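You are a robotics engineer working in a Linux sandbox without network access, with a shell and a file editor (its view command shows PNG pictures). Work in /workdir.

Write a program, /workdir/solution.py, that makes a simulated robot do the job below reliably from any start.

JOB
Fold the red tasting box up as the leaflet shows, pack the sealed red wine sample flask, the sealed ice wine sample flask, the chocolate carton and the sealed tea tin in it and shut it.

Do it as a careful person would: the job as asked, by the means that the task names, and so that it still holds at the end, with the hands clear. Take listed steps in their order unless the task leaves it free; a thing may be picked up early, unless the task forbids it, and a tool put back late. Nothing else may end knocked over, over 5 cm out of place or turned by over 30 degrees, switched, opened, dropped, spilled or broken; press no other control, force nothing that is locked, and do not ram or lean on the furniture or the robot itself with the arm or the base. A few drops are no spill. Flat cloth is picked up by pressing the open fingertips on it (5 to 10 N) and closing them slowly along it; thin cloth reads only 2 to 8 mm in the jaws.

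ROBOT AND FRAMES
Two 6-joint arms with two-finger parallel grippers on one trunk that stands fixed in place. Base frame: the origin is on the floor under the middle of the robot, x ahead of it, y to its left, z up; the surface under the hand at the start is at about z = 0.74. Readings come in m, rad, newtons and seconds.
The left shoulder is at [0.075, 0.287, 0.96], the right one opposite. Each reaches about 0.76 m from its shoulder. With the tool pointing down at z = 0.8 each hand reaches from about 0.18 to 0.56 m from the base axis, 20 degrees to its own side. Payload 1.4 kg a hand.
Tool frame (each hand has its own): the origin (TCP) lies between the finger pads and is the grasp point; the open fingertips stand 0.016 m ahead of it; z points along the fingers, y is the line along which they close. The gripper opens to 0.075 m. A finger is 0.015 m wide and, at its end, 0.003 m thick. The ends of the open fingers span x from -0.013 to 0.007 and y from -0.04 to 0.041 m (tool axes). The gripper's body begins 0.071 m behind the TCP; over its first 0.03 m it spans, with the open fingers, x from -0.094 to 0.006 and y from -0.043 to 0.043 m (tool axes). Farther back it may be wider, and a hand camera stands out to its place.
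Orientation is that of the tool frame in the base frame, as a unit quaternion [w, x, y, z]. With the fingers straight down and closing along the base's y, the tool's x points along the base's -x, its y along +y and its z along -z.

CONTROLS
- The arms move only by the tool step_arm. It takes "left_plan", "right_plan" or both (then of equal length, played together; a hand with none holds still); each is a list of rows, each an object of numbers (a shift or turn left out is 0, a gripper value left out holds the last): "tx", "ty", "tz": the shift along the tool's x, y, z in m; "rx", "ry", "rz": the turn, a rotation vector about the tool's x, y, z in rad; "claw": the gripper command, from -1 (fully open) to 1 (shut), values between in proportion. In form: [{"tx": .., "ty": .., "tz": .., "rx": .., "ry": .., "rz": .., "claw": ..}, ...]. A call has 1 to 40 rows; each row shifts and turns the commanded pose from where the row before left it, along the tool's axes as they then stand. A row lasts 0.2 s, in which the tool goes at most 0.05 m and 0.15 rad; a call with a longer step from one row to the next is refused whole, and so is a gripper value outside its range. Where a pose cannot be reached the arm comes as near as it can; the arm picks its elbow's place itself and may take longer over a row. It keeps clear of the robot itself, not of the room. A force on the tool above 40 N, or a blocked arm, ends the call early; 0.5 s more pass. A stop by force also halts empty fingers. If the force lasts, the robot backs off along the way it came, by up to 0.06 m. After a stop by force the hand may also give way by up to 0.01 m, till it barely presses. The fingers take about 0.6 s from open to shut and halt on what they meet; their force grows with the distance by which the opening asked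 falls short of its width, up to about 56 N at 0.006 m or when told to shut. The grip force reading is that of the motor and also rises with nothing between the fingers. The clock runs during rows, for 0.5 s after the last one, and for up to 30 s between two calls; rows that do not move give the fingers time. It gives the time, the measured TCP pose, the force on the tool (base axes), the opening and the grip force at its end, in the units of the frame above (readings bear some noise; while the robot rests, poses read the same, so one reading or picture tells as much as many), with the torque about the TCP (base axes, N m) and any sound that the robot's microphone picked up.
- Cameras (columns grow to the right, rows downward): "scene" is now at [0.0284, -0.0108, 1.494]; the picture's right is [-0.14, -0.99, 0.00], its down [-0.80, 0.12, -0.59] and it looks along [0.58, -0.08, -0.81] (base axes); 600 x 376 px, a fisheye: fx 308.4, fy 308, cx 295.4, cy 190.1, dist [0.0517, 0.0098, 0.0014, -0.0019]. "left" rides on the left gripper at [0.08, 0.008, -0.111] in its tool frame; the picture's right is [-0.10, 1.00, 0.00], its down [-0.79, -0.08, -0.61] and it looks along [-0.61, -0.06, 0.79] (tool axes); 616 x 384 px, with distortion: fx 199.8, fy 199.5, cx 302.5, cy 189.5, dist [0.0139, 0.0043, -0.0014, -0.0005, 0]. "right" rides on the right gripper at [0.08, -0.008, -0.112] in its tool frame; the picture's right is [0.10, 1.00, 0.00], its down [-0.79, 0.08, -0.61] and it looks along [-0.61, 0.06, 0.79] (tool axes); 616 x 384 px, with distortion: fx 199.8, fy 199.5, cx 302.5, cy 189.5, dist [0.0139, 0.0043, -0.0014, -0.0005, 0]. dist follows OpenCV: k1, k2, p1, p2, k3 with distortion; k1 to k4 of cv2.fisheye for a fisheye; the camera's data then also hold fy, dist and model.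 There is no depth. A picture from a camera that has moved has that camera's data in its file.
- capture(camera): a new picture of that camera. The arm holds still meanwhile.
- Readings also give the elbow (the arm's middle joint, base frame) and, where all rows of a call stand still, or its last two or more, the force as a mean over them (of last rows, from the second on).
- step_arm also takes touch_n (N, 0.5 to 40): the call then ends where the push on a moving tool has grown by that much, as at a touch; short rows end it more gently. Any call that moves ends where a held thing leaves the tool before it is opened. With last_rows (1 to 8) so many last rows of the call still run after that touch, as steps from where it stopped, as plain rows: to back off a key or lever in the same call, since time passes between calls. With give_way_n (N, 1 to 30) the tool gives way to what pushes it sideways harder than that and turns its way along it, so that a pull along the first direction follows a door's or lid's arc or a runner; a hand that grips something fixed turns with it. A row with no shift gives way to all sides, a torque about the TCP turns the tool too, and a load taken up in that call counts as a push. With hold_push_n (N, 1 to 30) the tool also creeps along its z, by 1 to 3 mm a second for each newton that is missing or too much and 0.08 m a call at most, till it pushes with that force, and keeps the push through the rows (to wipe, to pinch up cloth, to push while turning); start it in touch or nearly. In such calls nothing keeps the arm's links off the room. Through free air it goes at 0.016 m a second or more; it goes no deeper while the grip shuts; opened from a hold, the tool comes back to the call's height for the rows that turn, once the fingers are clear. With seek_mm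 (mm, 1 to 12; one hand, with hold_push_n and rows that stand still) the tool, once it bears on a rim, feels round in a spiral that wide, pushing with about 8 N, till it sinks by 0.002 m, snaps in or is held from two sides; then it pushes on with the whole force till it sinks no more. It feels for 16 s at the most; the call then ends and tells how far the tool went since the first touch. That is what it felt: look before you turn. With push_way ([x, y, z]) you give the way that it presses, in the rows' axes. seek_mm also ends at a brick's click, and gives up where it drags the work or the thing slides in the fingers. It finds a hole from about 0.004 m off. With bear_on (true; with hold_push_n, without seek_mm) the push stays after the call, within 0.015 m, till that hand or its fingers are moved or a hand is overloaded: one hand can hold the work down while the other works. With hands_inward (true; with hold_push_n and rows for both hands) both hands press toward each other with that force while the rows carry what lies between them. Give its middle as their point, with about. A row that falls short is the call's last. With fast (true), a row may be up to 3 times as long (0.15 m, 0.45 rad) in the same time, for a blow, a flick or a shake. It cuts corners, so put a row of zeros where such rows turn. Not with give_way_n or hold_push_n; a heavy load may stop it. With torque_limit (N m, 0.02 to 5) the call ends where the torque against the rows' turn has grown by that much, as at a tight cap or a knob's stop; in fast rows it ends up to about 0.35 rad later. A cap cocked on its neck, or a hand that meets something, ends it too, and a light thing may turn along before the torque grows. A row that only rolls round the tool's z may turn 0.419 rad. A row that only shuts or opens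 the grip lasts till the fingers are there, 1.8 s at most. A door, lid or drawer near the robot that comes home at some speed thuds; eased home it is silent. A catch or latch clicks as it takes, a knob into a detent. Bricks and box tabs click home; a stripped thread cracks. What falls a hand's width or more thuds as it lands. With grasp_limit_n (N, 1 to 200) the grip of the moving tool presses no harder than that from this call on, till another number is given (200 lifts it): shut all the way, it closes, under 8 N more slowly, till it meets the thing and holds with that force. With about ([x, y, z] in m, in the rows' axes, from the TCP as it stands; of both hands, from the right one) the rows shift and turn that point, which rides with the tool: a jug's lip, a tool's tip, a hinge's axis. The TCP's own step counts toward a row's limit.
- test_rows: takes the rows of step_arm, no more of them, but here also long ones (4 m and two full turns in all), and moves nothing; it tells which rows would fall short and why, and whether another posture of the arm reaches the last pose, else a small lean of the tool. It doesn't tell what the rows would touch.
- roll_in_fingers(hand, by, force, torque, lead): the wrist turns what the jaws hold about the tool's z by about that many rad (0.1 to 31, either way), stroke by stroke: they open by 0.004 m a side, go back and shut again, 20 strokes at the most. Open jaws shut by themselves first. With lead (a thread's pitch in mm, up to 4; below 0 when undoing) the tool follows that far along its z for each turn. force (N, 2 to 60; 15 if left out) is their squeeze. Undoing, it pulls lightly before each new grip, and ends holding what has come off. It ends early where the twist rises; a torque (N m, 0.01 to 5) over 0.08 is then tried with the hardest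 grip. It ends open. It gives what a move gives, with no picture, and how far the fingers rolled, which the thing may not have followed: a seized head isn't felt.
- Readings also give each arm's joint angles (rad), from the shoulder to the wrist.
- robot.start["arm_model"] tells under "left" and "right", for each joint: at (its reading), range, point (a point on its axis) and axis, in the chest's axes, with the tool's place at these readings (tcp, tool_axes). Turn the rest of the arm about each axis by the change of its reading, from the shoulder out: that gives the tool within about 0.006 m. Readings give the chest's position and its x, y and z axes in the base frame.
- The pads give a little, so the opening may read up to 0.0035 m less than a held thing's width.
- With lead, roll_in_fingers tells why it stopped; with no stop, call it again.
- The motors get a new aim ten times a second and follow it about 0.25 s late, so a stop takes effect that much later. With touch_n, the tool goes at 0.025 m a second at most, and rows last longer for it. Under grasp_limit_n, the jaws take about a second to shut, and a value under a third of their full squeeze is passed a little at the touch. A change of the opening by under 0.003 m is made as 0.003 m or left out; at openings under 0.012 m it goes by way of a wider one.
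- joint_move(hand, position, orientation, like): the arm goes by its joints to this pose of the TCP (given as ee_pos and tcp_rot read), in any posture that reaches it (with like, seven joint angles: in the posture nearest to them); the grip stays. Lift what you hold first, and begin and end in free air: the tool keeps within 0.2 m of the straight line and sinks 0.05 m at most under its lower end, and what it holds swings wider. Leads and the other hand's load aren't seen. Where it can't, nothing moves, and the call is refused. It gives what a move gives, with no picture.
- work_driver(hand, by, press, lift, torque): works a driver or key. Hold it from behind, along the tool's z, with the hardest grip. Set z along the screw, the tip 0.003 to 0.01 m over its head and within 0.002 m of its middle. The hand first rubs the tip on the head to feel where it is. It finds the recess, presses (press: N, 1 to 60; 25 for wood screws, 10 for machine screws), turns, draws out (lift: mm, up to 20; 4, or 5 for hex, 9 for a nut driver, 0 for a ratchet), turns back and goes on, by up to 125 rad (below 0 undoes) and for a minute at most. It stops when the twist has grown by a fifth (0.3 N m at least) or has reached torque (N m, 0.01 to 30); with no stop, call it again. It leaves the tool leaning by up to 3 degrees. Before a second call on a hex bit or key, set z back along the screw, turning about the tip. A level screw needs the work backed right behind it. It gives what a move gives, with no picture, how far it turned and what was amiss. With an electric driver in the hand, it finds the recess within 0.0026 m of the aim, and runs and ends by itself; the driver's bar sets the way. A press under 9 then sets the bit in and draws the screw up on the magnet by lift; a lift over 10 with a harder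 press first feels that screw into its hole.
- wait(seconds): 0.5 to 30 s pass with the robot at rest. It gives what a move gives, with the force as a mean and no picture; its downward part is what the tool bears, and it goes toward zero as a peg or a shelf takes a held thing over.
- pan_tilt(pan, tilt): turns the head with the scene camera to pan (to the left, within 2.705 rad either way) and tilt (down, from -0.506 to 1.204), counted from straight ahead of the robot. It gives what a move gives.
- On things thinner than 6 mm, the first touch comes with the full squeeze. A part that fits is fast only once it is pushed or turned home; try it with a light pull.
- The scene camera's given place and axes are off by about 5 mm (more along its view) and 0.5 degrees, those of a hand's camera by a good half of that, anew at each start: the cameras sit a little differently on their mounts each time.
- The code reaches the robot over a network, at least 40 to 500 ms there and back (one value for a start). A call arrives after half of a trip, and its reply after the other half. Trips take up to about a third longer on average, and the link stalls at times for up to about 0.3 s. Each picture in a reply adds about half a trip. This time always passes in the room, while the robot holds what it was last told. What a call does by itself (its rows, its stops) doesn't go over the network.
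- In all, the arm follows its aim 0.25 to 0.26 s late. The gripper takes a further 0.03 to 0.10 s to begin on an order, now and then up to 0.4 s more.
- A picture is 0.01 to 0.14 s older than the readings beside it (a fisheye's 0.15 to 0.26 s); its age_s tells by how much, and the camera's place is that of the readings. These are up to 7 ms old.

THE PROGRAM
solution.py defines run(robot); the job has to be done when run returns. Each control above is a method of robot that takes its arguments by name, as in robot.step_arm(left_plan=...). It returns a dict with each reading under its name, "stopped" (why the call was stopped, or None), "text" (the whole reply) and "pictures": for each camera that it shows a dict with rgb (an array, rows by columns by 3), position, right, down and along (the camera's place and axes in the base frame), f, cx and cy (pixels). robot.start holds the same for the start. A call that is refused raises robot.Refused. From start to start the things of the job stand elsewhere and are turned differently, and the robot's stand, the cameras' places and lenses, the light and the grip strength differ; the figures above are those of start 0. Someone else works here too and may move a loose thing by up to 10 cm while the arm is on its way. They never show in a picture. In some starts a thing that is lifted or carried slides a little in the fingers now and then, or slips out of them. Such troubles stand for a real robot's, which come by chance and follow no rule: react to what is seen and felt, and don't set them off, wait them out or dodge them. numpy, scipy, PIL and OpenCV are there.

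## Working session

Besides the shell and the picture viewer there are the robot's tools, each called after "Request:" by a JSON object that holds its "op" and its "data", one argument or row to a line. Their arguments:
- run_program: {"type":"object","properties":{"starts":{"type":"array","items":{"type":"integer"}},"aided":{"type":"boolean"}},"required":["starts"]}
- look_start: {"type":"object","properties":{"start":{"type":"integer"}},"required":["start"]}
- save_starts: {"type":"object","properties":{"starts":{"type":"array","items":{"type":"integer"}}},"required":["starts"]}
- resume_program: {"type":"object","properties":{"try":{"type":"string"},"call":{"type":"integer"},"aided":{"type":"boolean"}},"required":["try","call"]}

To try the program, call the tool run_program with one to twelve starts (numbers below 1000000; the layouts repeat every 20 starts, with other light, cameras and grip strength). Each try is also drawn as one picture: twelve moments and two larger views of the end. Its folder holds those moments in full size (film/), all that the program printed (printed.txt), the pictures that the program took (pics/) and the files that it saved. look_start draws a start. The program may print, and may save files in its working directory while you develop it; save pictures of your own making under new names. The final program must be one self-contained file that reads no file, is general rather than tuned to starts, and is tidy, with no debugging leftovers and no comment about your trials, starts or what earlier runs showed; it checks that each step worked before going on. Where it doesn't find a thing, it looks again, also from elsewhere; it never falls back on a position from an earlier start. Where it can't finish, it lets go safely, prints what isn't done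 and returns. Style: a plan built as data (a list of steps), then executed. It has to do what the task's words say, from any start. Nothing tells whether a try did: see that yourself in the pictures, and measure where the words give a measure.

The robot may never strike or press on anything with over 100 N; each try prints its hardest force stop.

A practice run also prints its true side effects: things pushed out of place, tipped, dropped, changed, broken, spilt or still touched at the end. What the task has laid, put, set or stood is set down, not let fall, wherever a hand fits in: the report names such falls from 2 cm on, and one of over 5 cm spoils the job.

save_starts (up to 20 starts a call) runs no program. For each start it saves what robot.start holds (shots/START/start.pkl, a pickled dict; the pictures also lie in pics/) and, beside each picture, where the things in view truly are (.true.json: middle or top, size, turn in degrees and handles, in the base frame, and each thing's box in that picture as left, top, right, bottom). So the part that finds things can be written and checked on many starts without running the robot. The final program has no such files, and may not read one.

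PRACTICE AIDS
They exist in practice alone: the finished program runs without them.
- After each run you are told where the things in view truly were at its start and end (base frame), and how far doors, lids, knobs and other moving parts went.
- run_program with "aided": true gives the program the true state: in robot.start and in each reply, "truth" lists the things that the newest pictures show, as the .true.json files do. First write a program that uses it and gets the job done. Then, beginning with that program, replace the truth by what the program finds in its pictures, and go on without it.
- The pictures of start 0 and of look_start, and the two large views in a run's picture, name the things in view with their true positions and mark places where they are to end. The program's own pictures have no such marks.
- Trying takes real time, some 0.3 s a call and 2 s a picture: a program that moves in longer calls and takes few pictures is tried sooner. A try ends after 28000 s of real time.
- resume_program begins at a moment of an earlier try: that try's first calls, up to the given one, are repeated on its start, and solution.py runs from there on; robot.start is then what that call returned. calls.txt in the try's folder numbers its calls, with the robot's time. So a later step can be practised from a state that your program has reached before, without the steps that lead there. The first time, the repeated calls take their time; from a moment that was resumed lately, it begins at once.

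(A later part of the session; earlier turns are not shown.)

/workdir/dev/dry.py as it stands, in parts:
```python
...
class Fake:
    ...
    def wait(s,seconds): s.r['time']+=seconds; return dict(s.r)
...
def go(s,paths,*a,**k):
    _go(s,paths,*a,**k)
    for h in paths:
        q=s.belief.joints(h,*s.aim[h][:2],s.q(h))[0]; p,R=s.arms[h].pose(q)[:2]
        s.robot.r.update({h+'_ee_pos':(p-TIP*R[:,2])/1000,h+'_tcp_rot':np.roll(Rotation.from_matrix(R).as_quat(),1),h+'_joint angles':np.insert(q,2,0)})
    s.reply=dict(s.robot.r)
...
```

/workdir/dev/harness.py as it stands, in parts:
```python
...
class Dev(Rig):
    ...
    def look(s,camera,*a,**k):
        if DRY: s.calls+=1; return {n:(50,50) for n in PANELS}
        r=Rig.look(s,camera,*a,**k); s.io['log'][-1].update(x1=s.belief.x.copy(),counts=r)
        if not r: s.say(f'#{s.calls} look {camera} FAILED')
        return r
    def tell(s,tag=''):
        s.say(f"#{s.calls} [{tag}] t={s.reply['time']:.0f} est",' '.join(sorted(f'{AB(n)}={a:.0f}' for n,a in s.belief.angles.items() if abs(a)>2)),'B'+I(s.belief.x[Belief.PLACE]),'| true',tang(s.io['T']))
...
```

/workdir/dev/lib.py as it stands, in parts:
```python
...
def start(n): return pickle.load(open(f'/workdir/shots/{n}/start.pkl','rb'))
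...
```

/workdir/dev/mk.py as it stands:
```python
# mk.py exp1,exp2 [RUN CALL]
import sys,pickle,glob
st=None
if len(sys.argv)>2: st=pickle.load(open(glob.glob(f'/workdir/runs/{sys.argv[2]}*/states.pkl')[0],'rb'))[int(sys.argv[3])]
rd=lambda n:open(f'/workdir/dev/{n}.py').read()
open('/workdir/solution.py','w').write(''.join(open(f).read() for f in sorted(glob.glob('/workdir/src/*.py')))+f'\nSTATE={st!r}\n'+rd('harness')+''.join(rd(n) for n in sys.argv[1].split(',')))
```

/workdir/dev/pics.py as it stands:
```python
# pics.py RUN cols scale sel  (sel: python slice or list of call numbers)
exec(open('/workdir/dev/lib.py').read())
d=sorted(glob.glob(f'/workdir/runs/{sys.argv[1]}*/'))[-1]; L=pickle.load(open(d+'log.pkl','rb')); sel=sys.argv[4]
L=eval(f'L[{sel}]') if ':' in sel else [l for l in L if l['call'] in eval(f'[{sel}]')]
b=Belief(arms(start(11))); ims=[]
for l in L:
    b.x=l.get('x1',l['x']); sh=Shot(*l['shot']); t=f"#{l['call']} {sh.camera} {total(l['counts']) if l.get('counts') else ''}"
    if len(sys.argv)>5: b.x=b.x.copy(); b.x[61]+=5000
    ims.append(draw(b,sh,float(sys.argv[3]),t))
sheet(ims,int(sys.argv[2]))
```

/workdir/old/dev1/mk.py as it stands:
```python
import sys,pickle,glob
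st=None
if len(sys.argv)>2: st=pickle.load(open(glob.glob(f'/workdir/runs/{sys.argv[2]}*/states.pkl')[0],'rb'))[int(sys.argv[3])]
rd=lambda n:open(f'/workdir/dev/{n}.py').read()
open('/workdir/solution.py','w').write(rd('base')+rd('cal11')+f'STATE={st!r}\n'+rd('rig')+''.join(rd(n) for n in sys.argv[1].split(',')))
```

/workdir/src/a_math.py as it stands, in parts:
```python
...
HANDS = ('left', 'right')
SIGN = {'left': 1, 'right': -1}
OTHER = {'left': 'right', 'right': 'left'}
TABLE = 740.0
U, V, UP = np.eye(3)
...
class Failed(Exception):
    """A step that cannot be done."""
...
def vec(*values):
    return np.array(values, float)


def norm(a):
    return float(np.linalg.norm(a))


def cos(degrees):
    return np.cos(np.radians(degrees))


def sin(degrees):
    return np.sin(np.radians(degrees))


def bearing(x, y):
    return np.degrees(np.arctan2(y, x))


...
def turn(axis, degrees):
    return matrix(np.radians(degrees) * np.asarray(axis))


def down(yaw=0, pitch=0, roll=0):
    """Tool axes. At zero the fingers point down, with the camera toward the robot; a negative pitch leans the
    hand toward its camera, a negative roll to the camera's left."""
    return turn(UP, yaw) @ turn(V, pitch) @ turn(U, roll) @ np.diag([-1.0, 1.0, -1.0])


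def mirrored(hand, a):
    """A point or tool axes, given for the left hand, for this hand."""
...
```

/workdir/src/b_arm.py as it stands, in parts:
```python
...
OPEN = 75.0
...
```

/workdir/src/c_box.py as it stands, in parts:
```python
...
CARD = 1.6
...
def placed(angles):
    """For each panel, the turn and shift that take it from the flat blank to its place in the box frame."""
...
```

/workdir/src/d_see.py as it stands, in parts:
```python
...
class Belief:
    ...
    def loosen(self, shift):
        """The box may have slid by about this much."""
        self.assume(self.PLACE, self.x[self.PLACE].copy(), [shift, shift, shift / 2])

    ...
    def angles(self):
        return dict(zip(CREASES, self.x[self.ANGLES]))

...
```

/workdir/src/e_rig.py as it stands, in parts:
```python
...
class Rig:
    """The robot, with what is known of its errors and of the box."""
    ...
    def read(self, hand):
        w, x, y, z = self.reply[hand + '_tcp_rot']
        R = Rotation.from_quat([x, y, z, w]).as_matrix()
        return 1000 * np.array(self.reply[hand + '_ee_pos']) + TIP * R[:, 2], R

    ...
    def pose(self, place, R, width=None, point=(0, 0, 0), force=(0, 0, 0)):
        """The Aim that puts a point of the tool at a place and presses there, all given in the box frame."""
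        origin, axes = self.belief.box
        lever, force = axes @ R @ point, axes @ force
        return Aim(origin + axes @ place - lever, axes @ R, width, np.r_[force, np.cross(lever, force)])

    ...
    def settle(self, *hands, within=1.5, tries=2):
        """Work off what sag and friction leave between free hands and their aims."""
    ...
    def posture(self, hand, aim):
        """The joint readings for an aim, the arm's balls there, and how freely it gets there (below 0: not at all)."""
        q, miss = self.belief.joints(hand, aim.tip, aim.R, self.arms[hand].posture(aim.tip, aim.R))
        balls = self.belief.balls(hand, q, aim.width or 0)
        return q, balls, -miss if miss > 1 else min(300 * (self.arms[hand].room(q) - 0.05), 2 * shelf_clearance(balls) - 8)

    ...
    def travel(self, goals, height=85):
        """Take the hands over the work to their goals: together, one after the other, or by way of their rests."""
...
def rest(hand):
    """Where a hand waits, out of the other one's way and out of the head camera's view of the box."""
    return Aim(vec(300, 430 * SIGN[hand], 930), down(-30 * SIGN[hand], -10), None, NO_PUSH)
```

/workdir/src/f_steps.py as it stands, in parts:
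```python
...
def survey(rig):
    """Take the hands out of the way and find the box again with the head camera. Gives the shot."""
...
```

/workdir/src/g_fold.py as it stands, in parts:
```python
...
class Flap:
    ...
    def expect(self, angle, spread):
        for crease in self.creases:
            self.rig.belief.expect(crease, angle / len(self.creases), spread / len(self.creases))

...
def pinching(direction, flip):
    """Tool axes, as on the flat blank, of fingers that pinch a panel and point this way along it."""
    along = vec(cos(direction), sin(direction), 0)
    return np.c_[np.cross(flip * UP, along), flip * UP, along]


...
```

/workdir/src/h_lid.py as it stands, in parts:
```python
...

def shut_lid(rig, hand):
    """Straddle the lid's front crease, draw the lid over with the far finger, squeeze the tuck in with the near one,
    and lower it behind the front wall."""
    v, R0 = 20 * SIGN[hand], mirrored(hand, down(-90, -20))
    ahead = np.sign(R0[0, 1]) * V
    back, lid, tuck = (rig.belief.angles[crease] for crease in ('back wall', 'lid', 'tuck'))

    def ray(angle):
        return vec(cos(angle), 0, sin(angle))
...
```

Request:
{"op": "resume_program", "data": {
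  "try": "026_start8",
  "call": 230,
  "aided": true
}}

```text
start 8: the program ran to its end; ended at 530 s after 62 calls; force stops 0; side effects: pairing chocolate is still touched; pairing tea is still touched; picture: runs/027_start8/film.png
truly, at the start (base frame, m): red tasting box middle [0.406, 0.012, 0.741], turned -95.0 degrees; sealed red wine sample flask middle [0.348, 0.291, 0.75], turned -89.0 degrees; red tasting box inside top [0.408, 0.012, 0.742], turned -95.0 degrees; sealed ice wine sample flask middle [0.5, 0.269, 0.75], turned -99.0 degrees; chocolate carton middle [0.305, -0.2, 0.75], turned 175.0 degrees; sealed tea tin middle [0.508, -0.208, 0.751], turned 47.0 degrees; red tasting box left front ear middle [0.327, 0.152, 0.741], turned to -0.0 degrees (shut 90.0, open 0.0); red tasting box right front ear middle [0.303, -0.11, 0.741], turned to -0.0 degrees (shut 90.0, open 0.0); red tasting box wall top middle [0.288, 0.023, 0.741], turned to -0.0 degrees (shut 90.0, open 0.0); red tasting box front wall middle [0.316, 0.021, 0.741], turned to -0.0 degrees (shut 90.0, open 0.0); red tasting box left side middle [0.419, 0.144, 0.741], turned to 0.0 degrees (shut 90.0, open 0.0); red tasting box inner wall middle [0.26, 0.026, 0.741], turned to -0.0 degrees (shut 90.0, open 0.0); red tasting box right side middle [0.394, -0.119, 0.741], turned to 0.0 degrees (shut 90.0, open 0.0); red tasting box left back ear middle [0.508, 0.135, 0.741], turned to 0.0 degrees (shut 90.0, open 0.0); red tasting box back wall middle [0.497, 0.004, 0.741], turned to -0.0 degrees (shut 90.0, open 0.0); red tasting box right back ear middle [0.484, -0.127, 0.741], turned to 0.0 degrees (shut 90.0, open 0.0)
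truly, at the end (base frame, m): 
truly, parts that move: red tasting box left front ear turns from 90 (shut) to 0 (open) degrees: -0 at the start, -0 to 89.6 on the way, 89.6 at the end; red tasting box right front ear turns from 90 (shut) to 0 (open) degrees: -0 at the start, -0 to 89.6 on the way, 89.6 at the end; red tasting box wall top turns from 90 (shut) to 0 (open) degrees: -0 at the start, -0 to 79.5 on the way, 79.5 at the end; red tasting box front wall turns from 90 (shut) to 0 (open) degrees: -0 at the start, -0 to 89.6 on the way, 89.6 at the end; red tasting box left side turns from 90 (shut) to 0 (open) degrees: 0 at the start, 0 to 91.5 on the way, 90.8 at the end; red tasting box inner wall turns from 90 (shut) to 0 (open) degrees: -0 at the start, -0 to 99.6 on the way, 99.6 at the end; red tasting box right side turns from 90 (shut) to 0 (open) degrees: 0 at the start, 0 to 91.5 on the way, 90.9 at the end; red tasting box left back ear turns from 90 (shut) to 0 (open) degrees: 0 at the start, 0 to 89.6 on the way, 79.8 at the end
```

```bash
cd /workdir; d=$(ls -d runs/* | tail -1); echo $d; sed -E 's/ (FW|IW|[LR][BF]E|[LR]S)=[0-9]+//g' $d/out.txt; python3 dev/pics.py $(basename $d) 4 0.62 -14: raw
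```

```text
runs/027_start8
left wing 108 (45, 42) 146 30
#231 fold_lid_flap r -24,-96,48 e 1,0,-3 F 0,-1,9 w0 | BW=34 WT=80 B344,33,741,-3,0
#234 fold_lid_flap l 176,122,70 e 0,0,-1 F 6,1,-2 w36 | BW=34 WT=80 B344,33,741,-3,0
#236 fold_lid_flap l 92,83,120 e -1,1,3 F -3,4,0 w1 | BW=47 L=40 LW=145 WT=80 B344,33,741,-3,0
#238 fold_lid_flap l 82,104,121 e 0,0,3 F 0,-1,0 w1 | L=42 LW=84 WT=80 B344,33,741,-3,0
#239 fold_lid_flap l 94,105,144 e 0,-3,-4 F 2,-1,0 w24 | BW=38 L=19 LW=84 WT=80 B344,33,741,-3,0
#241 [left wing] t=439 est BW=36 L=22 LW=82 WT=90 B341,31,-3 | true L=19 LW=84 WT=80 B344,33,741,-3,0
right wing 130 (45, 42) 142 10
#243 fold_lid_flap l -29,96,52 e -4,0,1 F 0,0,10 w0 | BW=38 L=19 LW=84 WT=80 B344,32,741,-3,0
#245 fold_lid_flap r 150,-129,93 e -1,-3,-5 F -5,0,0 w36 | L=19 LW=84 WT=80 B344,32,741,-3,0
#247 fold_lid_flap r 89,-80,117 e -2,3,0 F -4,-3,0 w1 | L=33 LW=84 RW=142 WT=80 B345,32,741,-3,0
#249 fold_lid_flap r 81,-106,115 e -1,-1,-3 F 0,2,0 w1 | L=39 LW=84 RW=84 WT=80 B345,32,741,-3,0
#250 fold_lid_flap r 109,-111,153 e 0,-1,-4 F 0,1,-1 w24 | L=20 LW=84 RW=83 WT=80 B345,32,741,-3,0
#252 [right wing] t=468 est BW=40 L=20 LW=83 RW=80 WT=90 B344,33,-3 | true L=20 RW=83 WT=80 B345,32,741,-3,0
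tuck 140 (45, 15) 110 25
#254 fold_lid_flap l -27,96,52 e -2,0,1 F 2,2,10 w0 | L=20 LW=84 RW=83 WT=80 B345,32,741,-3,0
#257 fold_lid_flap r 181,-61,161 e 3,-1,5 F -3,-1,0 w36 | L=20 LW=84 RW=83 WT=80 B345,32,741,-3,0
#259 fold_lid_flap r 144,-59,141 e 5,1,-5 F -1,-4,2 w1 | L=22 RW=83 T=113 WT=80 B345,32,743,-3,1
#261 fold_lid_flap r 150,-59,164 e 1,1,1 F -4,-3,-1 w1 | L=20 LW=84 RW=83 T=64 WT=80 B346,33,742,-3,0
far 66
#262 fold_lid_flap r 35,-60,173 e 12,0,15 F 0,-1,4 w1 | L=44 LW=84 RW=83 T=64 WT=80 B343,35,741,-5,0
#264 fold_lid_flap r 69,-83,200 e 6,6,9 F 2,2,-2 w24 | BW=40 LW=84 RW=83 T=65 WT=80 B343,35,741,-5,0
#266 [tuck] t=502 est BW=40 L=22 LW=83 RW=82 T=66 WT=90 B342,34,-5 | true BW=40 LW=84 RW=83 T=65 WT=80 B343,35,741,-5,0
items red 7,63,11,-1 ice 5,12,11,0 cho -17,-55,11,270 tea 33,-44,12,166
#268 [before] t=508 est BW=40 L=22 LW=84 RW=82 T=66 WT=90 B342,32,-5 | true BW=40 L=22 LW=84 RW=83 T=65 WT=80 B343,35,741,-5,0
#269 shut_lid l 148,20,108 e 0,0,-1 F 2,-1,0 w75 | BW=40 L=22 LW=84 RW=83 T=65 WT=80 B343,35,741,-5,0
#273 shut_lid l -26,20,120 e 5,0,-3 F 2,0,0 w75 | BW=90 L=36 LW=84 RW=82 T=65 WT=80 B340,34,741,-4,0
#276 shut_lid l -25,18,114 e 26,-2,11 F 3,0,4 w75 | BW=90 L=36 LW=84 RW=82 T=65 WT=80 B340,34,741,-4,0
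#280 shut_lid l -19,6,107 e 10,-14,10 F 1,0,3 w37 | BW=89 L=26 LW=84 RW=82 T=124 WT=80 B303,23,741,-2,0
#283 shut_lid l -27,9,84 e 14,-11,20 F -1,1,10 w41 | BW=86 L=40 LW=84 RW=82 T=97 WT=80 B290,24,741,-5,0
#286 shut_lid l -64,17,57 e -5,-3,-2 F 1,0,5 w60 | L=85 LW=83 RW=81 T=85 WT=80 B188,62,741,-16,0
#289 !! [('heard', 'thud, thud, thud')]
#289 shut_lid l -85,25,86 e -26,5,-10 F 0,0,0 w60 |  B216,47,127,0,98
#291 [shut] t=530 est BW=40 L=22 LW=84 RW=82 T=66 WT=90 B342,32,-5 | true  B236,38,111,-4,90
```

View /workdir/view/a.jpg

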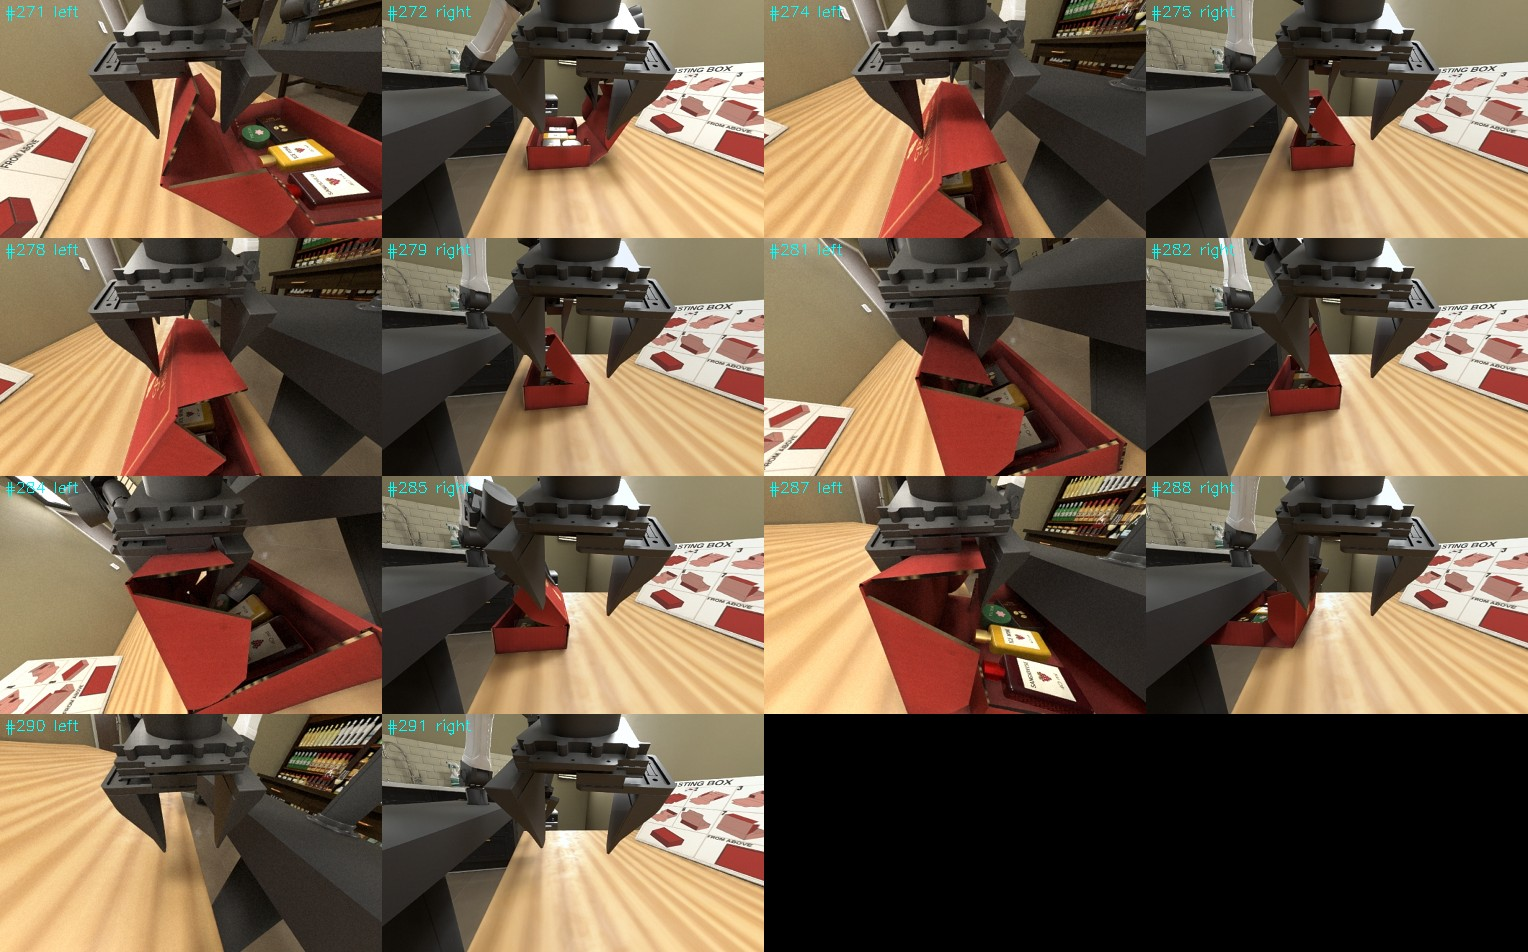

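```bash
cd /workdir
grep -h "|" runs/020*/out.txt runs/021*/out.txt runs/022*/out.txt | sed -E 's/ e [-0-9,]+//g; s/ [LR]BE=[0-9]+//g; s/ est.*\| true/ |/' | awk '{print}' | cut -c1-170 | grep -v "fold_wing\|fold_lid" | head -30
```

```text
#133 main l -66,28,61 F -2,1,1 w0 | FW=90 IW=100 LFE=90 LS=89 RS=91 WT=79 B392,22,741,-5,0
#136 main l -63,31,55 F 0,1,8 w0 | FW=90 IW=97 LFE=90 LS=89 RS=91 WT=82 B392,22,741,-5,0
#137 main l -63,32,54 F -1,0,14 w0 | FW=90 IW=94 LFE=90 LS=89 RS=91 WT=85 B392,22,741,-5,0
#138 main l -63,33,53 F 0,0,23 w0 | FW=90 IW=91 LFE=90 LS=89 RS=89 WT=88 B392,22,741,-5,0
#139 main l -67,36,48 F -1,1,31 w0 | FW=90 IW=91 LFE=90 LS=89 RS=89 WT=88 B392,22,741,-5,0
#142 main l -62,31,65 F 0,0,-1 w0 | FW=90 IW=91 LS=89 RS=89 WT=88 B392,22,741,-5,0
#146 both l 27,108,33 F -2,0,1 w24 r 22,-106,30 F 0,0,0 w23 | FW=90 LS=89 RS=89 WT=88 B392,22,741,-5,0
#148 both l -108,106,43 F 0,0,2 w1 r -108,-104,42 F 1,1,2 w1 | BW=84 FW=90 LS=89 RS=90 WT=77 B253,36,805,-6,84
#151 both l -26,105,68 F -1,1,-1 w20 r -28,-108,68 F 0,0,-2 w20 | BW=33 FW=90 LS=89 RS=90 WT=77 B342,27,741,-5,0
#153 [back wall] t=302 | BW=33 FW=90 IW=102 LS=89 RS=90 WT=77 B342,27,741,-5,0
#165 [left wing] t=330 | FW=90 IW=102 L=10 LS=89 LW=85 RFE=90 RS=90 WT=77 B342,27,741,-5,0
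#175 fold_tuck r 57,-109,119 F 1,-1,0 w1 | FW=90 IW=102 L=36 LS=89 LW=85 RS=90 RW=82 WT=77 B342,23,741,-5,0
#177 [tuck] t=361 | BW=65 FW=90 IW=102 L=34 LW=85 RS=90 RW=82 WT=77 B343,24,741,-4,0
#178 fold_tuck l 74,43,171 F 1,0,4 w41 | BW=67 IW=102 L=32 LW=85 RS=90 RW=89 T=19 WT=77 B333,16,742,4,0
#180 fold_tuck l 90,41,147 F -1,2,3 w27 | BW=67 IW=102 L=32 LW=85 RS=90 RW=89 T=14 WT=77 B333,16,742,4,0
#181 fold_tuck l 82,41,136 F 0,0,1 w0 | BW=68 L=32 LS=89 LW=85 RS=90 RW=89 T=18 WT=77 B333,16,742,4,0
#184 fold_tuck l 63,47,172 F 1,0,-2 w43 | BW=70 IW=102 L=30 LW=85 RS=90 RW=96 T=12 WT=77 B324,11,742,10,1
#185 [tuck] t=375 | BW=70 IW=102 L=30 LW=85 RS=90 RW=96 T=12 WT=77 B324,11,742,10,1
#186 main r 67,-106,153 F 1,0,0 w24 | BW=54 IW=102 L=20 LW=85 RS=90 RW=82 T=7 WT=77 B275,-56,741,33,0
#188 [] t=378 | BW=54 IW=102 L=20 LW=85 RS=90 RW=81 T=7 WT=77 B275,-56,741,33,0
#146 both l 27,105,33 F 0,-1,1 w24 r 23,-105,31 F 0,0,1 w23 | FW=90 LS=89 RS=89 WT=88 B392,22,741,-5,0
#147 both l -108,106,42 F 2,1,2 w1 r -109,-101,42 F 3,0,3 w1 | BW=84 FW=90 LS=91 RS=91 WT=79 B252,37,805,-6,84
#150 both l -20,104,69 F 1,1,-2 w20 r -24,-104,68 F 0,0,-1 w20 | BW=35 FW=90 LS=92 RS=92 WT=79 B349,27,741,-5,0
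#152 [back wall] t=301 | BW=35 FW=90 IW=100 LS=92 RS=92 WT=79 B349,27,741,-5,0
#164 [left wing] t=330 | FW=90 IW=100 L=19 LW=85 RFE=90 RS=91 WT=80 B350,28,741,-5,0
#176 [right wing] t=360 | FW=90 IW=100 L=17 LFE=90 LS=90 RW=83 WT=80 B351,23,741,-3,0
#177 main r 63,-109,199 F 1,1,-1 w21 | BW=39 FW=90 IW=100 LFE=90 LS=90 LW=85 RW=83 WT=80 B351,23,741,-3,0
#190 [tuck] t=395 | FW=90 IW=100 L=22 LFE=90 LS=92 LW=85 RW=83 T=63 WT=80 B348,26,741,-5,0
```

```bash
cd /workdir; cat > dev/t7.py <<'EOF'
exec(open('/workdir/dev/lib.py').read())
class F: start=start(8)
g=Rig(F)
for x0 in (320,345,370):
  for y0 in (-60,0,60):
    g.belief.x[60:63]=x0,y0,0; res=[]
    for bent in ((45,42),(50,50),(45,60),(45,75)):
      best=(0,0)
      for way in (80,90,100,110,120,130,140):
        def ok(a):
            R,sh=placed({'back wall':bent[0],'lid':bent[1],'left wing':a})['left wing']
            return g.posture('left',g.pose(R@vec(196,126,0)+sh,R@pinching(-way,-1),0))[2]>0
        def ok0(a):
            pl=placed({'back wall':36,'lid':10,'left wing':a}); R,sh=pl['left wing']
            return g.posture('left',g.pose(R@vec(196,126,0)+sh,R@pinching(-way,-1),0))[2]>0
        least=next((a for a in range(10,46,5) if ok0(a)),None)
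        m=next((a for a in range(160,90,-3) if ok(a)),0)
        if least: best=max(best,(m,-least,way))
      res.append(f'{bent}:{best}')
    print(x0,y0,*res)
EOF
python3 dev/t7.py
```

```text
320 -60 (45, 42):(145, -45, 140) (50, 50):(142, -45, 140) (45, 60):(139, -45, 140) (45, 75):(130, -45, 140)
320 0 (45, 42):(157, -40, 140) (50, 50):(148, -40, 140) (45, 60):(145, -40, 140) (45, 75):(136, -40, 140)
320 60 (45, 42):(160, -45, 140) (50, 50):(157, -45, 140) (45, 60):(154, -45, 140) (45, 75):(145, -45, 140)
345 -60 (45, 42):(139, -30, 130) (50, 50):(139, -30, 130) (45, 60):(136, -30, 130) (45, 75):(127, -30, 130)
345 0 (45, 42):(148, -30, 130) (50, 50):(145, -30, 130) (45, 60):(142, -30, 130) (45, 75):(133, -30, 130)
345 60 (45, 42):(160, -35, 130) (50, 50):(151, -35, 130) (45, 60):(148, -35, 130) (45, 75):(139, -35, 130)
370 -60 (45, 42):(139, -45, 130) (50, 50):(142, -45, 130) (45, 60):(139, -45, 130) (45, 75):(130, -45, 130)
370 0 (45, 42):(148, -40, 130) (50, 50):(148, -40, 130) (45, 60):(145, -40, 130) (45, 75):(136, -40, 130)
370 60 (45, 42):(157, -45, 130) (50, 50):(154, -45, 130) (45, 60):(151, -45, 130) (45, 75):(145, -45, 130)
```

```bash
cd /workdir; python3 - <<'EOF'
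s=open('src/h_lid.py').read()
s=s[:s.index("def shut_lid")]
s+='''def spread_sides(rig):
    """Push both sides out as far as their ears allow, to make room for the wings."""
    def inside(v, z, push=0):
        return {h: rig.pose((-20, v * s, z), mirrored(h, down(0, -10, 3)), 0, force=push * s * V) for h, s in SIGN.items()}

    rig.travel(inside(90, 62))
    rig.settle(*HANDS, within=2.5, tries=1)
    stages = [inside(90, 40), inside(103, 40), inside(103, 40, 3), inside(94, 40), inside(94, 70)]
    rig.go({h: [stage[h] for stage in stages] for h in HANDS}, step=10)


def shut_lid(rig, hand):
    """Straddle the lid's front crease, draw the lid over with the far finger, squeeze the tuck in with the near one,
    and lower it behind the front wall."""
    v, R0, other = 20 * SIGN[hand], mirrored(hand, down(-90, -20)), OTHER[hand]
    ahead, creases = np.sign(R0[0, 1]) * V, ('back wall', 'lid', 'tuck')

    def ray(angle):
        return vec(cos(angle), 0, sin(angle))

    def corner(back, lid):
        return vec(65, v, 1) + 52 * ray(back) + 121.2 * ray(back + lid)

    def behind(back, lid, lean, off=0, lift=0):
        place = corner(back, lid) - 27 * ray(max(back + lid, 90 - lean)) + (off + 1) * U + lift * UP
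        return rig.pose(place, turn(V, lean) @ R0, OPEN, ahead * OPEN / 2)

    def squeeze(lid, tuck, gape=0):
        far, near = corner(90, lid) - 27 * ray(90 + lid), corner(90, lid) + 27 * ray(90 + lid + tuck)
        width = norm(far - near) + CARD + gape
        return rig.pose(far + ray(lid), turn(V, -bearing(*(far - near)[::2])) @ R0, width, ahead * width / 2)

    def now():
        return [rig.belief.angles[crease] for crease in creases]

    def advance(path, *angles):
        rig.go({hand: path}, step=10)
        for crease, angle in zip(creases, angles):
            rig.belief.expect(crease, angle, 6)
        rig.belief.loosen(3)
        seen = [rig.look(h, 12) for h in (other, hand)]
        rig.tell('advance')
        if not any(seen) or sum(now()[:2]) < sum(angles[:2]) - 8:
            raise Failed('the lid is stuck')

    rig.travel({hand: behind(*now()[:2], -10, 18, 72),
                other: rig.pose((-10, -200 * SIGN[hand], 130), mirrored(other, down(-75, -35)), OPEN)}, 130)
    rig.belief.loosen(3)
    rig.look(hand, 12)
    back, lid, tuck = now()
    rig.go({hand: [behind(back, lid, -10, 18)]}, step=20)
    rig.settle(hand, within=2.5, tries=1)
    advance([behind(*stage) for stage in ((back, lid, -10), (70, 30, -5), (90, 40, 0), (90, 54, 0))], 90, 54, tuck)
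    advance([squeeze(58, a) for a in np.linspace(tuck, 112, 6)], 90, 58, 112)
    advance([squeeze(68, 110), squeeze(77, 104)], 90, 77, 104)
    advance([squeeze(77, 104, 25)] * 2 + [rig.pose((-30, v, 54), turn(V, 10) @ R0, 60, ahead * 30, -3 * UP)], 90, 90, 90)
    advance([rig.pose((-30, v, 110), R0, 60, ahead * 30)], 90, 90, 90)


'''
open('src/h_lid.py','w').write(s)
s=open('src/g_fold.py').read()
s+='''def press_tabs(rig, hand):
    """Press on the rolled wall till its tabs click into the floor."""
    def press(z, force=0):
        return rig.pose((-63, 20 * SIGN[hand], z), mirrored(hand, down(-35, -10)), 0, force=-force * UP)

    rig.travel({hand: press(64), OTHER[hand]: rest(OTHER[hand])})
    rig.belief.loosen(2)
    rig.look(hand)
    rig.go({hand: [press(60)]})
    rig.settle(hand)
    for force in (12, 19, 26):
        rig.go({hand: [press(53, force)]})
        if 'click' in rig.reply.get('heard', ''):
            break
    rig.go({hand: [press(53), press(85)]})


'''
open('src/g_fold.py','w').write(s)
EOF
cat > dev/e8.py <<'EOF'
def main(g):
    press_tabs(g,'left')
    spread_sides(g)
    shut_lid(g,'left')
    g.wait(5); survey(g); g.tell()
EOF
python3 dev/mk.py e8 027 266; python3 dev/dry.py 8; sed -n 266,268p runs/027*/calls.txt
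```

```text
8 #296 File "solution.py", line 1495, in run / File "solution.py", line 1502, in main / File "solution.py", line 932, in survey Failed: the box does not look as it should sim s 48
266 502.2 s capture
267 502.3 s capture
268 508.3 s step_arm
```

Request:
{"op": "resume_program", "data": {
  "try": "027_start8",
  "call": 267,
  "aided": true
}}

```text
start 8: the program ran to its end; ended at 558 s after 34 calls; force stops 0; side effects: none; picture: runs/028_start8/film.png
truly, at the start (base frame, m): red tasting box middle [0.406, 0.012, 0.741], turned -95.0 degrees; sealed red wine sample flask middle [0.348, 0.291, 0.75], turned -89.0 degrees; red tasting box inside top [0.408, 0.012, 0.742], turned -95.0 degrees; sealed ice wine sample flask middle [0.5, 0.269, 0.75], turned -99.0 degrees; chocolate carton middle [0.305, -0.2, 0.75], turned 175.0 degrees; sealed tea tin middle [0.508, -0.208, 0.751], turned 47.0 degrees; red tasting box left front ear middle [0.327, 0.152, 0.741], turned to -0.0 degrees (shut 90.0, open 0.0); red tasting box right front ear middle [0.303, -0.11, 0.741], turned to -0.0 degrees (shut 90.0, open 0.0); red tasting box wall top middle [0.288, 0.023, 0.741], turned to -0.0 degrees (shut 90.0, open 0.0); red tasting box front wall middle [0.316, 0.021, 0.741], turned to -0.0 degrees (shut 90.0, open 0.0); red tasting box left side middle [0.419, 0.144, 0.741], turned to 0.0 degrees (shut 90.0, open 0.0); red tasting box inner wall middle [0.26, 0.026, 0.741], turned to -0.0 degrees (shut 90.0, open 0.0); red tasting box right side middle [0.394, -0.119, 0.741], turned to 0.0 degrees (shut 90.0, open 0.0); red tasting box left back ear middle [0.508, 0.135, 0.741], turned to 0.0 degrees (shut 90.0, open 0.0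); red tasting box back wall middle [0.497, 0.004, 0.741], turned to -0.0 degrees (shut 90.0, open 0.0); red tasting box right back ear middle [0.484, -0.127, 0.741], turned to 0.0 degrees (shut 90.0, open 0.0)
truly, at the end (base frame, m): red tasting box middle [0.324, 0.04, 0.741], turned -90.0 degrees; red tasting box left lid wing middle [0.326, 0.143, 0.773], turned to 88.0 degrees (shut 90.0, open 0.0); red tasting box left side middle [0.323, 0.146, 0.767], turned to 89.6 degrees (shut 90.0, open 0.0); red tasting box right side middle [0.325, -0.066, 0.767], turned to 89.6 degrees (shut 90.0, open 0.0); red tasting box right lid wing middle [0.327, -0.063, 0.773], turned to 88.0 degrees (shut 90.0, open 0.0); red tasting box lid middle [0.33, 0.04, 0.793], turned to 92.7 degrees (shut 90.0, open 0.0); red tasting box wall top middle [0.262, 0.039, 0.793], turned to 80.6 degrees (shut 90.0, open 0.0); red tasting box lid flap middle [0.268, 0.039, 0.77], turned to 87.2 degrees (shut 90.0, open 0.0); red tasting box inner wall middle [0.264, 0.039, 0.768], turned to 98.5 degrees (shut 90.0, open 0.0); red tasting box front wall middle [0.259, 0.039, 0.767], turned to 89.5 degrees (shut 90.0, open 0.0); red tasting box back wall middle [0.39, 0.04, 0.767], turned to 87.7 degrees (shut 90.0, open 0.0)
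truly, parts that move: red tasting box left front ear turns from 90 (shut) to 0 (open) degrees: -0 at the start, -0 to 89.7 on the way, 89.6 at the end; red tasting box right front ear turns from 90 (shut) to 0 (open) degrees: -0 at the start, -0 to -0 on the way, -0 at the end; red tasting box wall top turns from 90 (shut) to 0 (open) degrees: -0 at the start, -0 to 80.6 on the way, 80.6 at the end; red tasting box front wall turns from 90 (shut) to 0 (open) degrees: -0 at the start, -0 to 90.5 on the way, 89.5 at the end; red tasting box left side turns from 90 (shut) to 0 (open) degrees: 0 at the start, 0 to 91.5 on the way, 89.6 at the end; red tasting box inner wall turns from 90 (shut) to 0 (open) degrees: -0 at the start, -0 to 99.6 on the way, 98.5 at the end; red tasting box right side turns from 90 (shut) to 0 (open) degrees: 0 at the start, 0 to 91.5 on the way, 89.6 at the end; red tasting box left back ear turns from 90 (shut) to 0 (open) degrees: 0 at the start, 0 to 93.6 on the way, 89.5 at the end
```

```bash
cd /workdir; d=$(ls -d runs/* | tail -1); echo $d; sed -E 's/ (FW|IW|[LR][BF]E)=[0-9]+//g' $d/out.txt; python3 dev/pics.py $(basename $d) 4 0.62 -12: raw
```

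```text
runs/028_start8
#269 press_tabs l -65,22,57 e -2,2,-3 F 0,0,0 w0 | BW=40 L=22 LS=91 LW=84 RS=91 WT=80 B343,35,741,-5,0
#272 press_tabs l -66,23,53 e -3,3,0 F -1,2,12 w0 | BW=40 L=22 LS=91 LW=84 RS=91 WT=80 B343,35,741,-5,0
#273 press_tabs l -65,24,53 e -2,4,0 F 1,0,22 w0 | BW=40 L=22 LS=91 LW=84 RS=91 WT=80 B343,35,741,-5,0
#274 press_tabs l -67,26,50 e -4,6,-3 F -1,0,28 w0 | BW=40 L=22 LS=91 LW=84 RS=91 WT=80 B343,35,741,-5,0
#275 press_tabs l -63,21,81 e 0,1,-4 F 0,-1,0 w0 | BW=40 L=22 LS=91 LW=84 RS=91 WT=80 B343,35,741,-5,0
#278 spread_sides l -21,95,67 e -1,1,-3 F 0,-1,0 w0 r -19,-95,68 e 1,-1,-2 F 0,0,0 w0 | BW=40 LS=89 LW=84 RS=89 RW=83 WT=80 B343,34,741,-4,0
#281 shut_lid l 148,18,113 e 0,-2,5 F 2,-1,0 w75 | BW=40 L=22 LS=89 LW=84 RS=89 RW=83 T=65 WT=80 B343,34,741,-4,0
#283 advance l -41,21,106 e 6,1,-2 F 4,-2,0 w75 | BW=90 L=52 LS=89 LW=87 RW=87 T=65 WT=80 B343,34,741,-4,0
#285 [advance] t=538 est BW=92 L=51 LS=91 LW=84 RS=91 RW=82 T=66 WT=90 B341,33,-5 | true BW=90 L=52 LS=89 LW=87 RW=87 T=65 WT=80 B343,34,741,-4,0
#286 advance l -36,20,91 e -7,0,-6 F 0,-2,0 w32 | BW=86 L=71 LS=89 LW=87 RW=87 T=96 WT=80 B341,34,741,-4,0
#288 [advance] t=540 est BW=88 L=69 LS=91 LW=83 RS=91 RW=82 T=104 WT=90 B340,32,-4 | true BW=86 L=71 LS=89 LW=87 RW=87 T=96 WT=80 B341,34,741,-4,0
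#289 advance l -39,20,66 e 1,0,2 F -2,3,6 w35 | BW=87 L=82 LS=89 LW=88 T=103 WT=80 B343,33,741,-4,0
#291 [advance] t=543 est BW=89 L=80 LS=91 LW=83 RS=91 RW=82 T=106 WT=90 B342,32,-4 | true BW=87 L=82 LS=89 LW=88 T=103 WT=80 B343,33,741,-4,0
#292 advance l -52,20,58 e 8,0,-1 F 0,0,4 w60 | BW=90 L=92 LS=90 LW=88 T=88 WT=81 B324,40,741,0,0
#294 [advance] t=546 est BW=92 L=90 LS=91 LW=83 RS=91 RW=82 T=90 WT=90 B323,39,0 | true BW=90 L=92 LS=90 LW=88 T=88 WT=81 B324,40,741,0,0
#295 advance l -59,22,106 e 1,2,-4 F 0,0,0 w60 | BW=88 L=93 LS=90 LW=88 RW=88 T=87 WT=81 B324,40,741,0,0
#297 [advance] t=549 est BW=89 L=92 LS=91 LW=83 RS=91 RW=81 T=90 WT=90 B322,38,0 | true BW=88 L=93 LS=90 LW=88 RS=90 RW=88 T=87 WT=81 B324,40,741,0,0
#300 [] t=558 est BW=89 L=92 LS=91 LW=83 RS=91 RW=81 T=90 WT=90 B323,39,0 | true BW=88 L=93 LS=90 LW=88 RS=90 RW=88 T=87 WT=81 B324,40,741,0,0
```

View /workdir/view/a.jpg

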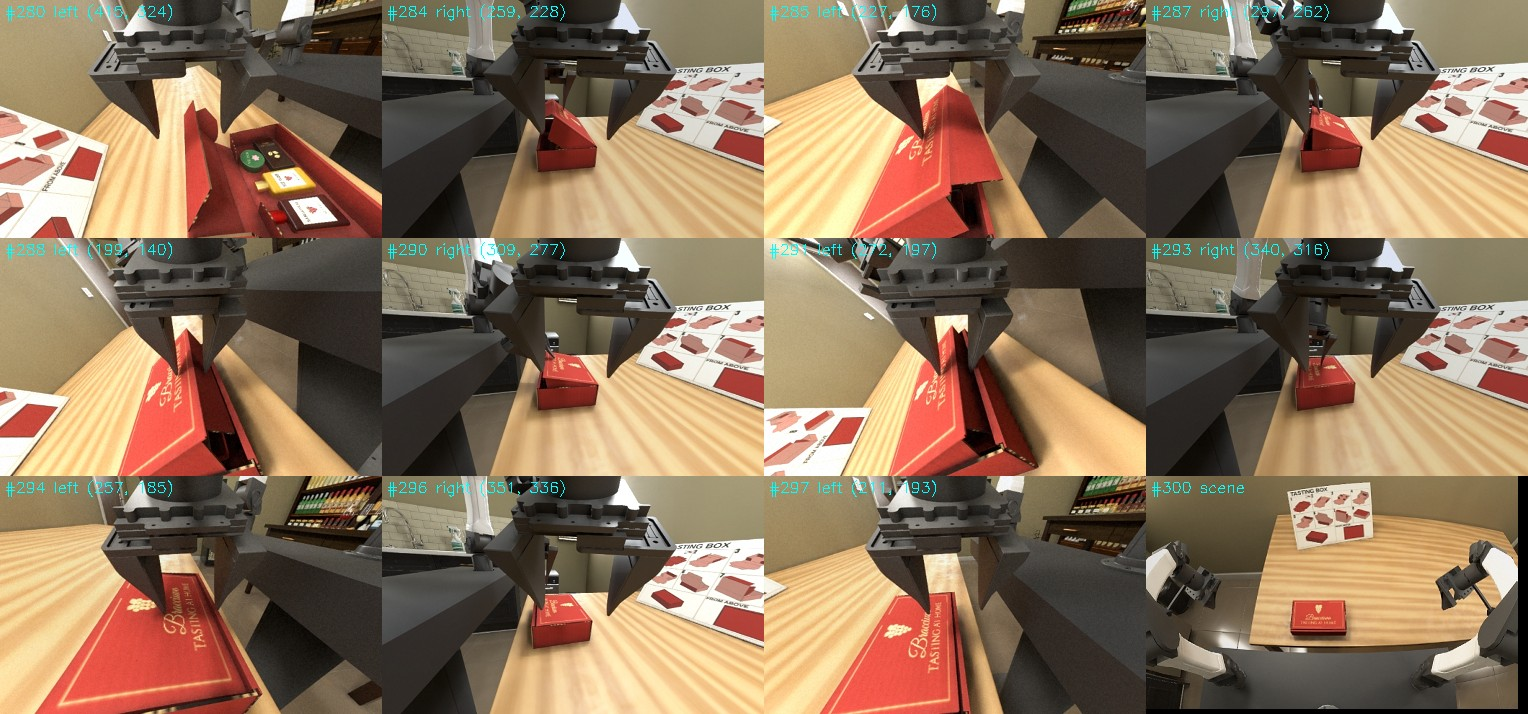

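```bash
cd /workdir
python3 - <<'EOF'
s=open('src/g_fold.py').read()
s=s.replace("rig.pose((-63, 20 * SIGN[hand], z), mirrored(hand, down(-35, -10)), 0, force=-force * UP)","rig.pose((-62, 20 * SIGN[hand], z), turn(V, 8) @ mirrored(hand, down(-35)), 0, force=-force * UP)")
open('src/g_fold.py','w').write(s)
EOF
cat > dev/e8.py <<'EOF'
def main(g):
    P=lambda z,f=0:g.pose((-47,10,z),down(-35),0,force=-f*UP)
    g.travel({'left':P(62)}); g.settle('left')
    for f in (3,8,15,26): g.go({'left':[P(53,f)]})
    g.go({'left':[P(53),P(85)]})
    press_tabs(g,'left')
    g.travel({'left':P(62)}); g.settle('left')
    for f in (3,8,15,26): g.go({'left':[P(53,f)]})
    g.go({'left':[P(53),P(85)]})
    g.wait(10); g.tell()
EOF
python3 dev/mk.py e8 028 297; python3 dev/dry.py 8
```

```text
8  sim s 43
```

Request:
{"op": "resume_program", "data": {
  "try": "028_start8",
  "call": 298,
  "aided": true
}}

```text
start 8: the program ran to its end; ended at 592 s after 21 calls; force stops 0; side effects: none; picture: runs/029_start8/film.png
truly, at the start (base frame, m): red tasting box middle [0.406, 0.012, 0.741], turned -95.0 degrees; sealed red wine sample flask middle [0.348, 0.291, 0.75], turned -89.0 degrees; red tasting box inside top [0.408, 0.012, 0.742], turned -95.0 degrees; sealed ice wine sample flask middle [0.5, 0.269, 0.75], turned -99.0 degrees; chocolate carton middle [0.305, -0.2, 0.75], turned 175.0 degrees; sealed tea tin middle [0.508, -0.208, 0.751], turned 47.0 degrees; red tasting box left front ear middle [0.327, 0.152, 0.741], turned to -0.0 degrees (shut 90.0, open 0.0); red tasting box right front ear middle [0.303, -0.11, 0.741], turned to -0.0 degrees (shut 90.0, open 0.0); red tasting box wall top middle [0.288, 0.023, 0.741], turned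 to -0.0 degrees (shut 90.0, open 0.0); red tasting box front wall middle [0.316, 0.021, 0.741], turned to -0.0 degrees (shut 90.0, open 0.0); red tasting box left side middle [0.419, 0.144, 0.741], turned to 0.0 degrees (shut 90.0, open 0.0); red tasting box inner wall middle [0.26, 0.026, 0.741], turned to -0.0 degrees (shut 90.0, open 0.0); red tasting box right side middle [0.394, -0.119, 0.741], turned to 0.0 degrees (shut 90.0, open 0.0); red tasting box left back ear middle [0.508, 0.135, 0.741], turned to 0.0 degrees (shut 90.0, open 0.0); red tasting box back wall middle [0.497, 0.004, 0.741], turned to -0.0 degrees (shut 90.0, open 0.0); red tasting box right back ear middle [0.484, -0.127, 0.741], turned to 0.0 degrees (shut 90.0, open 0.0)
truly, at the end (base frame, m): red tasting box wall top middle [0.262, 0.039, 0.793], turned to 96.3 degrees (shut 90.0, open 0.0); red tasting box inner wall middle [0.264, 0.039, 0.767], turned to 84.1 degrees (shut 90.0, open 0.0); red tasting box front wall middle [0.259, 0.039, 0.767], turned to 89.5 degrees (shut 90.0, open 0.0); red tasting box lid middle [0.33, 0.04, 0.79], turned to 95.1 degrees (shut 90.0, open 0.0); red tasting box lid flap middle [0.267, 0.039, 0.765], turned to 83.4 degrees (shut 90.0, open 0.0); red tasting box left lid wing middle [0.327, 0.143, 0.77], turned to 88.1 degrees (shut 90.0, open 0.0); red tasting box left side middle [0.323, 0.146, 0.767], turned to 89.8 degrees (shut 90.0, open 0.0); red tasting box back wall middle [0.39, 0.04, 0.767], turned to 87.8 degrees (shut 90.0, open 0.0); red tasting box right side middle [0.325, -0.066, 0.767], turned to 89.8 degrees (shut 90.0, open 0.0)
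truly, parts that move: red tasting box left front ear turns from 90 (shut) to 0 (open) degrees: -0 at the start, -0 to 90 on the way, 89.6 at the end; red tasting box right front ear turns from 90 (shut) to 0 (open) degrees: -0 at the start, -0 to -0 on the way, -0 at the end; red tasting box wall top turns from 90 (shut) to 0 (open) degrees: -0 at the start, -0 to 96.3 on the way, 96.3 at the end; red tasting box front wall turns from 90 (shut) to 0 (open) degrees: -0 at the start, -0 to 90.5 on the way, 89.5 at the end; red tasting box left side turns from 90 (shut) to 0 (open) degrees: 0 at the start, 0 to 91.5 on the way, 89.8 at the end; red tasting box inner wall turns from 90 (shut) to 0 (open) degrees: -0 at the start, -0 to 99.6 on the way, 84.1 at the end; red tasting box right side turns from 90 (shut) to 0 (open) degrees: 0 at the start, 0 to 90.9 on the way, 89.8 at the end; red tasting box left back ear turns from 90 (shut) to 0 (open) degrees: 0 at the start, 0 to 93.6 on the way, 89.5 at the end
```

```bash
cd /workdir; d=$(ls -d runs/* | tail -1); echo $d; sed -E 's/ (FW|IW|[LR][BF]E|[LR]W)=[0-9]+//g' $d/out.txt
```

```text
runs/029_start8
#299 main l -48,11,49 e -1,1,-4 F -1,1,1 w0 | BW=88 L=95 LS=90 RS=90 T=85 WT=81 B324,40,741,0,0
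#300 main l -47,12,48 e 0,2,-5 F 0,0,6 w0 | BW=88 L=95 LS=90 RS=90 T=85 WT=81 B324,40,741,0,0
#301 main l -48,12,47 e -1,2,-6 F 1,0,17 w0 | BW=88 L=95 LS=90 RS=90 T=85 WT=81 B324,40,741,0,0
#302 main l -47,13,46 e 0,3,-7 F 0,-2,26 w0 | BW=88 L=95 LS=90 RS=90 T=85 WT=81 B324,40,741,0,0
#303 main l -47,12,79 e 0,2,-6 F 1,-4,0 w0 | BW=88 L=95 LS=90 RS=90 T=85 WT=81 B324,40,741,0,0
#306 press_tabs l -62,21,60 e 0,1,0 F 0,0,0 w0 | BW=88 L=95 LS=90 T=85 WT=81 B324,40,741,0,0
#307 press_tabs l -60,21,53 e 2,1,0 F 0,0,14 w0 | BW=88 L=95 LS=90 T=83 WT=87 B324,40,741,0,0
#308 press_tabs l -60,21,52 e 2,1,-1 F 0,1,21 w0 | BW=88 L=95 LS=90 T=83 WT=95 B324,40,741,0,0
#309 press_tabs l -60,21,52 e 2,1,-1 F 0,-1,28 w0 | BW=88 L=95 LS=90 T=83 WT=96 B324,40,741,0,0
#310 press_tabs l -64,21,79 e -2,1,-6 F 2,0,-2 w0 | BW=88 L=95 LS=90 T=83 WT=96 B324,40,741,0,0
#313 main l -48,11,49 e -1,1,-4 F 0,-1,2 w0 | BW=88 L=95 LS=90 T=83 WT=96 B324,40,741,0,0
#314 main l -47,12,48 e 0,2,-5 F 0,0,6 w0 | BW=88 L=95 LS=90 RS=90 T=83 WT=96 B324,40,741,0,0
#315 main l -48,12,47 e -1,2,-6 F 1,-1,16 w0 | BW=88 L=95 LS=90 RS=90 T=83 WT=96 B324,40,741,0,0
#316 main l -48,13,46 e -1,3,-7 F 0,-1,26 w0 | BW=88 L=95 LS=90 RS=90 T=83 WT=96 B324,40,741,0,0
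#317 main l -49,14,81 e -2,4,-4 F -2,2,-1 w0 | BW=88 L=95 LS=90 T=83 WT=96 B324,40,741,0,0
#318 [] t=592 est BW=89 L=91 LS=90 RS=91 T=90 WT=90 B323,39,0 | true BW=88 L=95 LS=90 T=83 WT=96 B324,40,741,0,0
```

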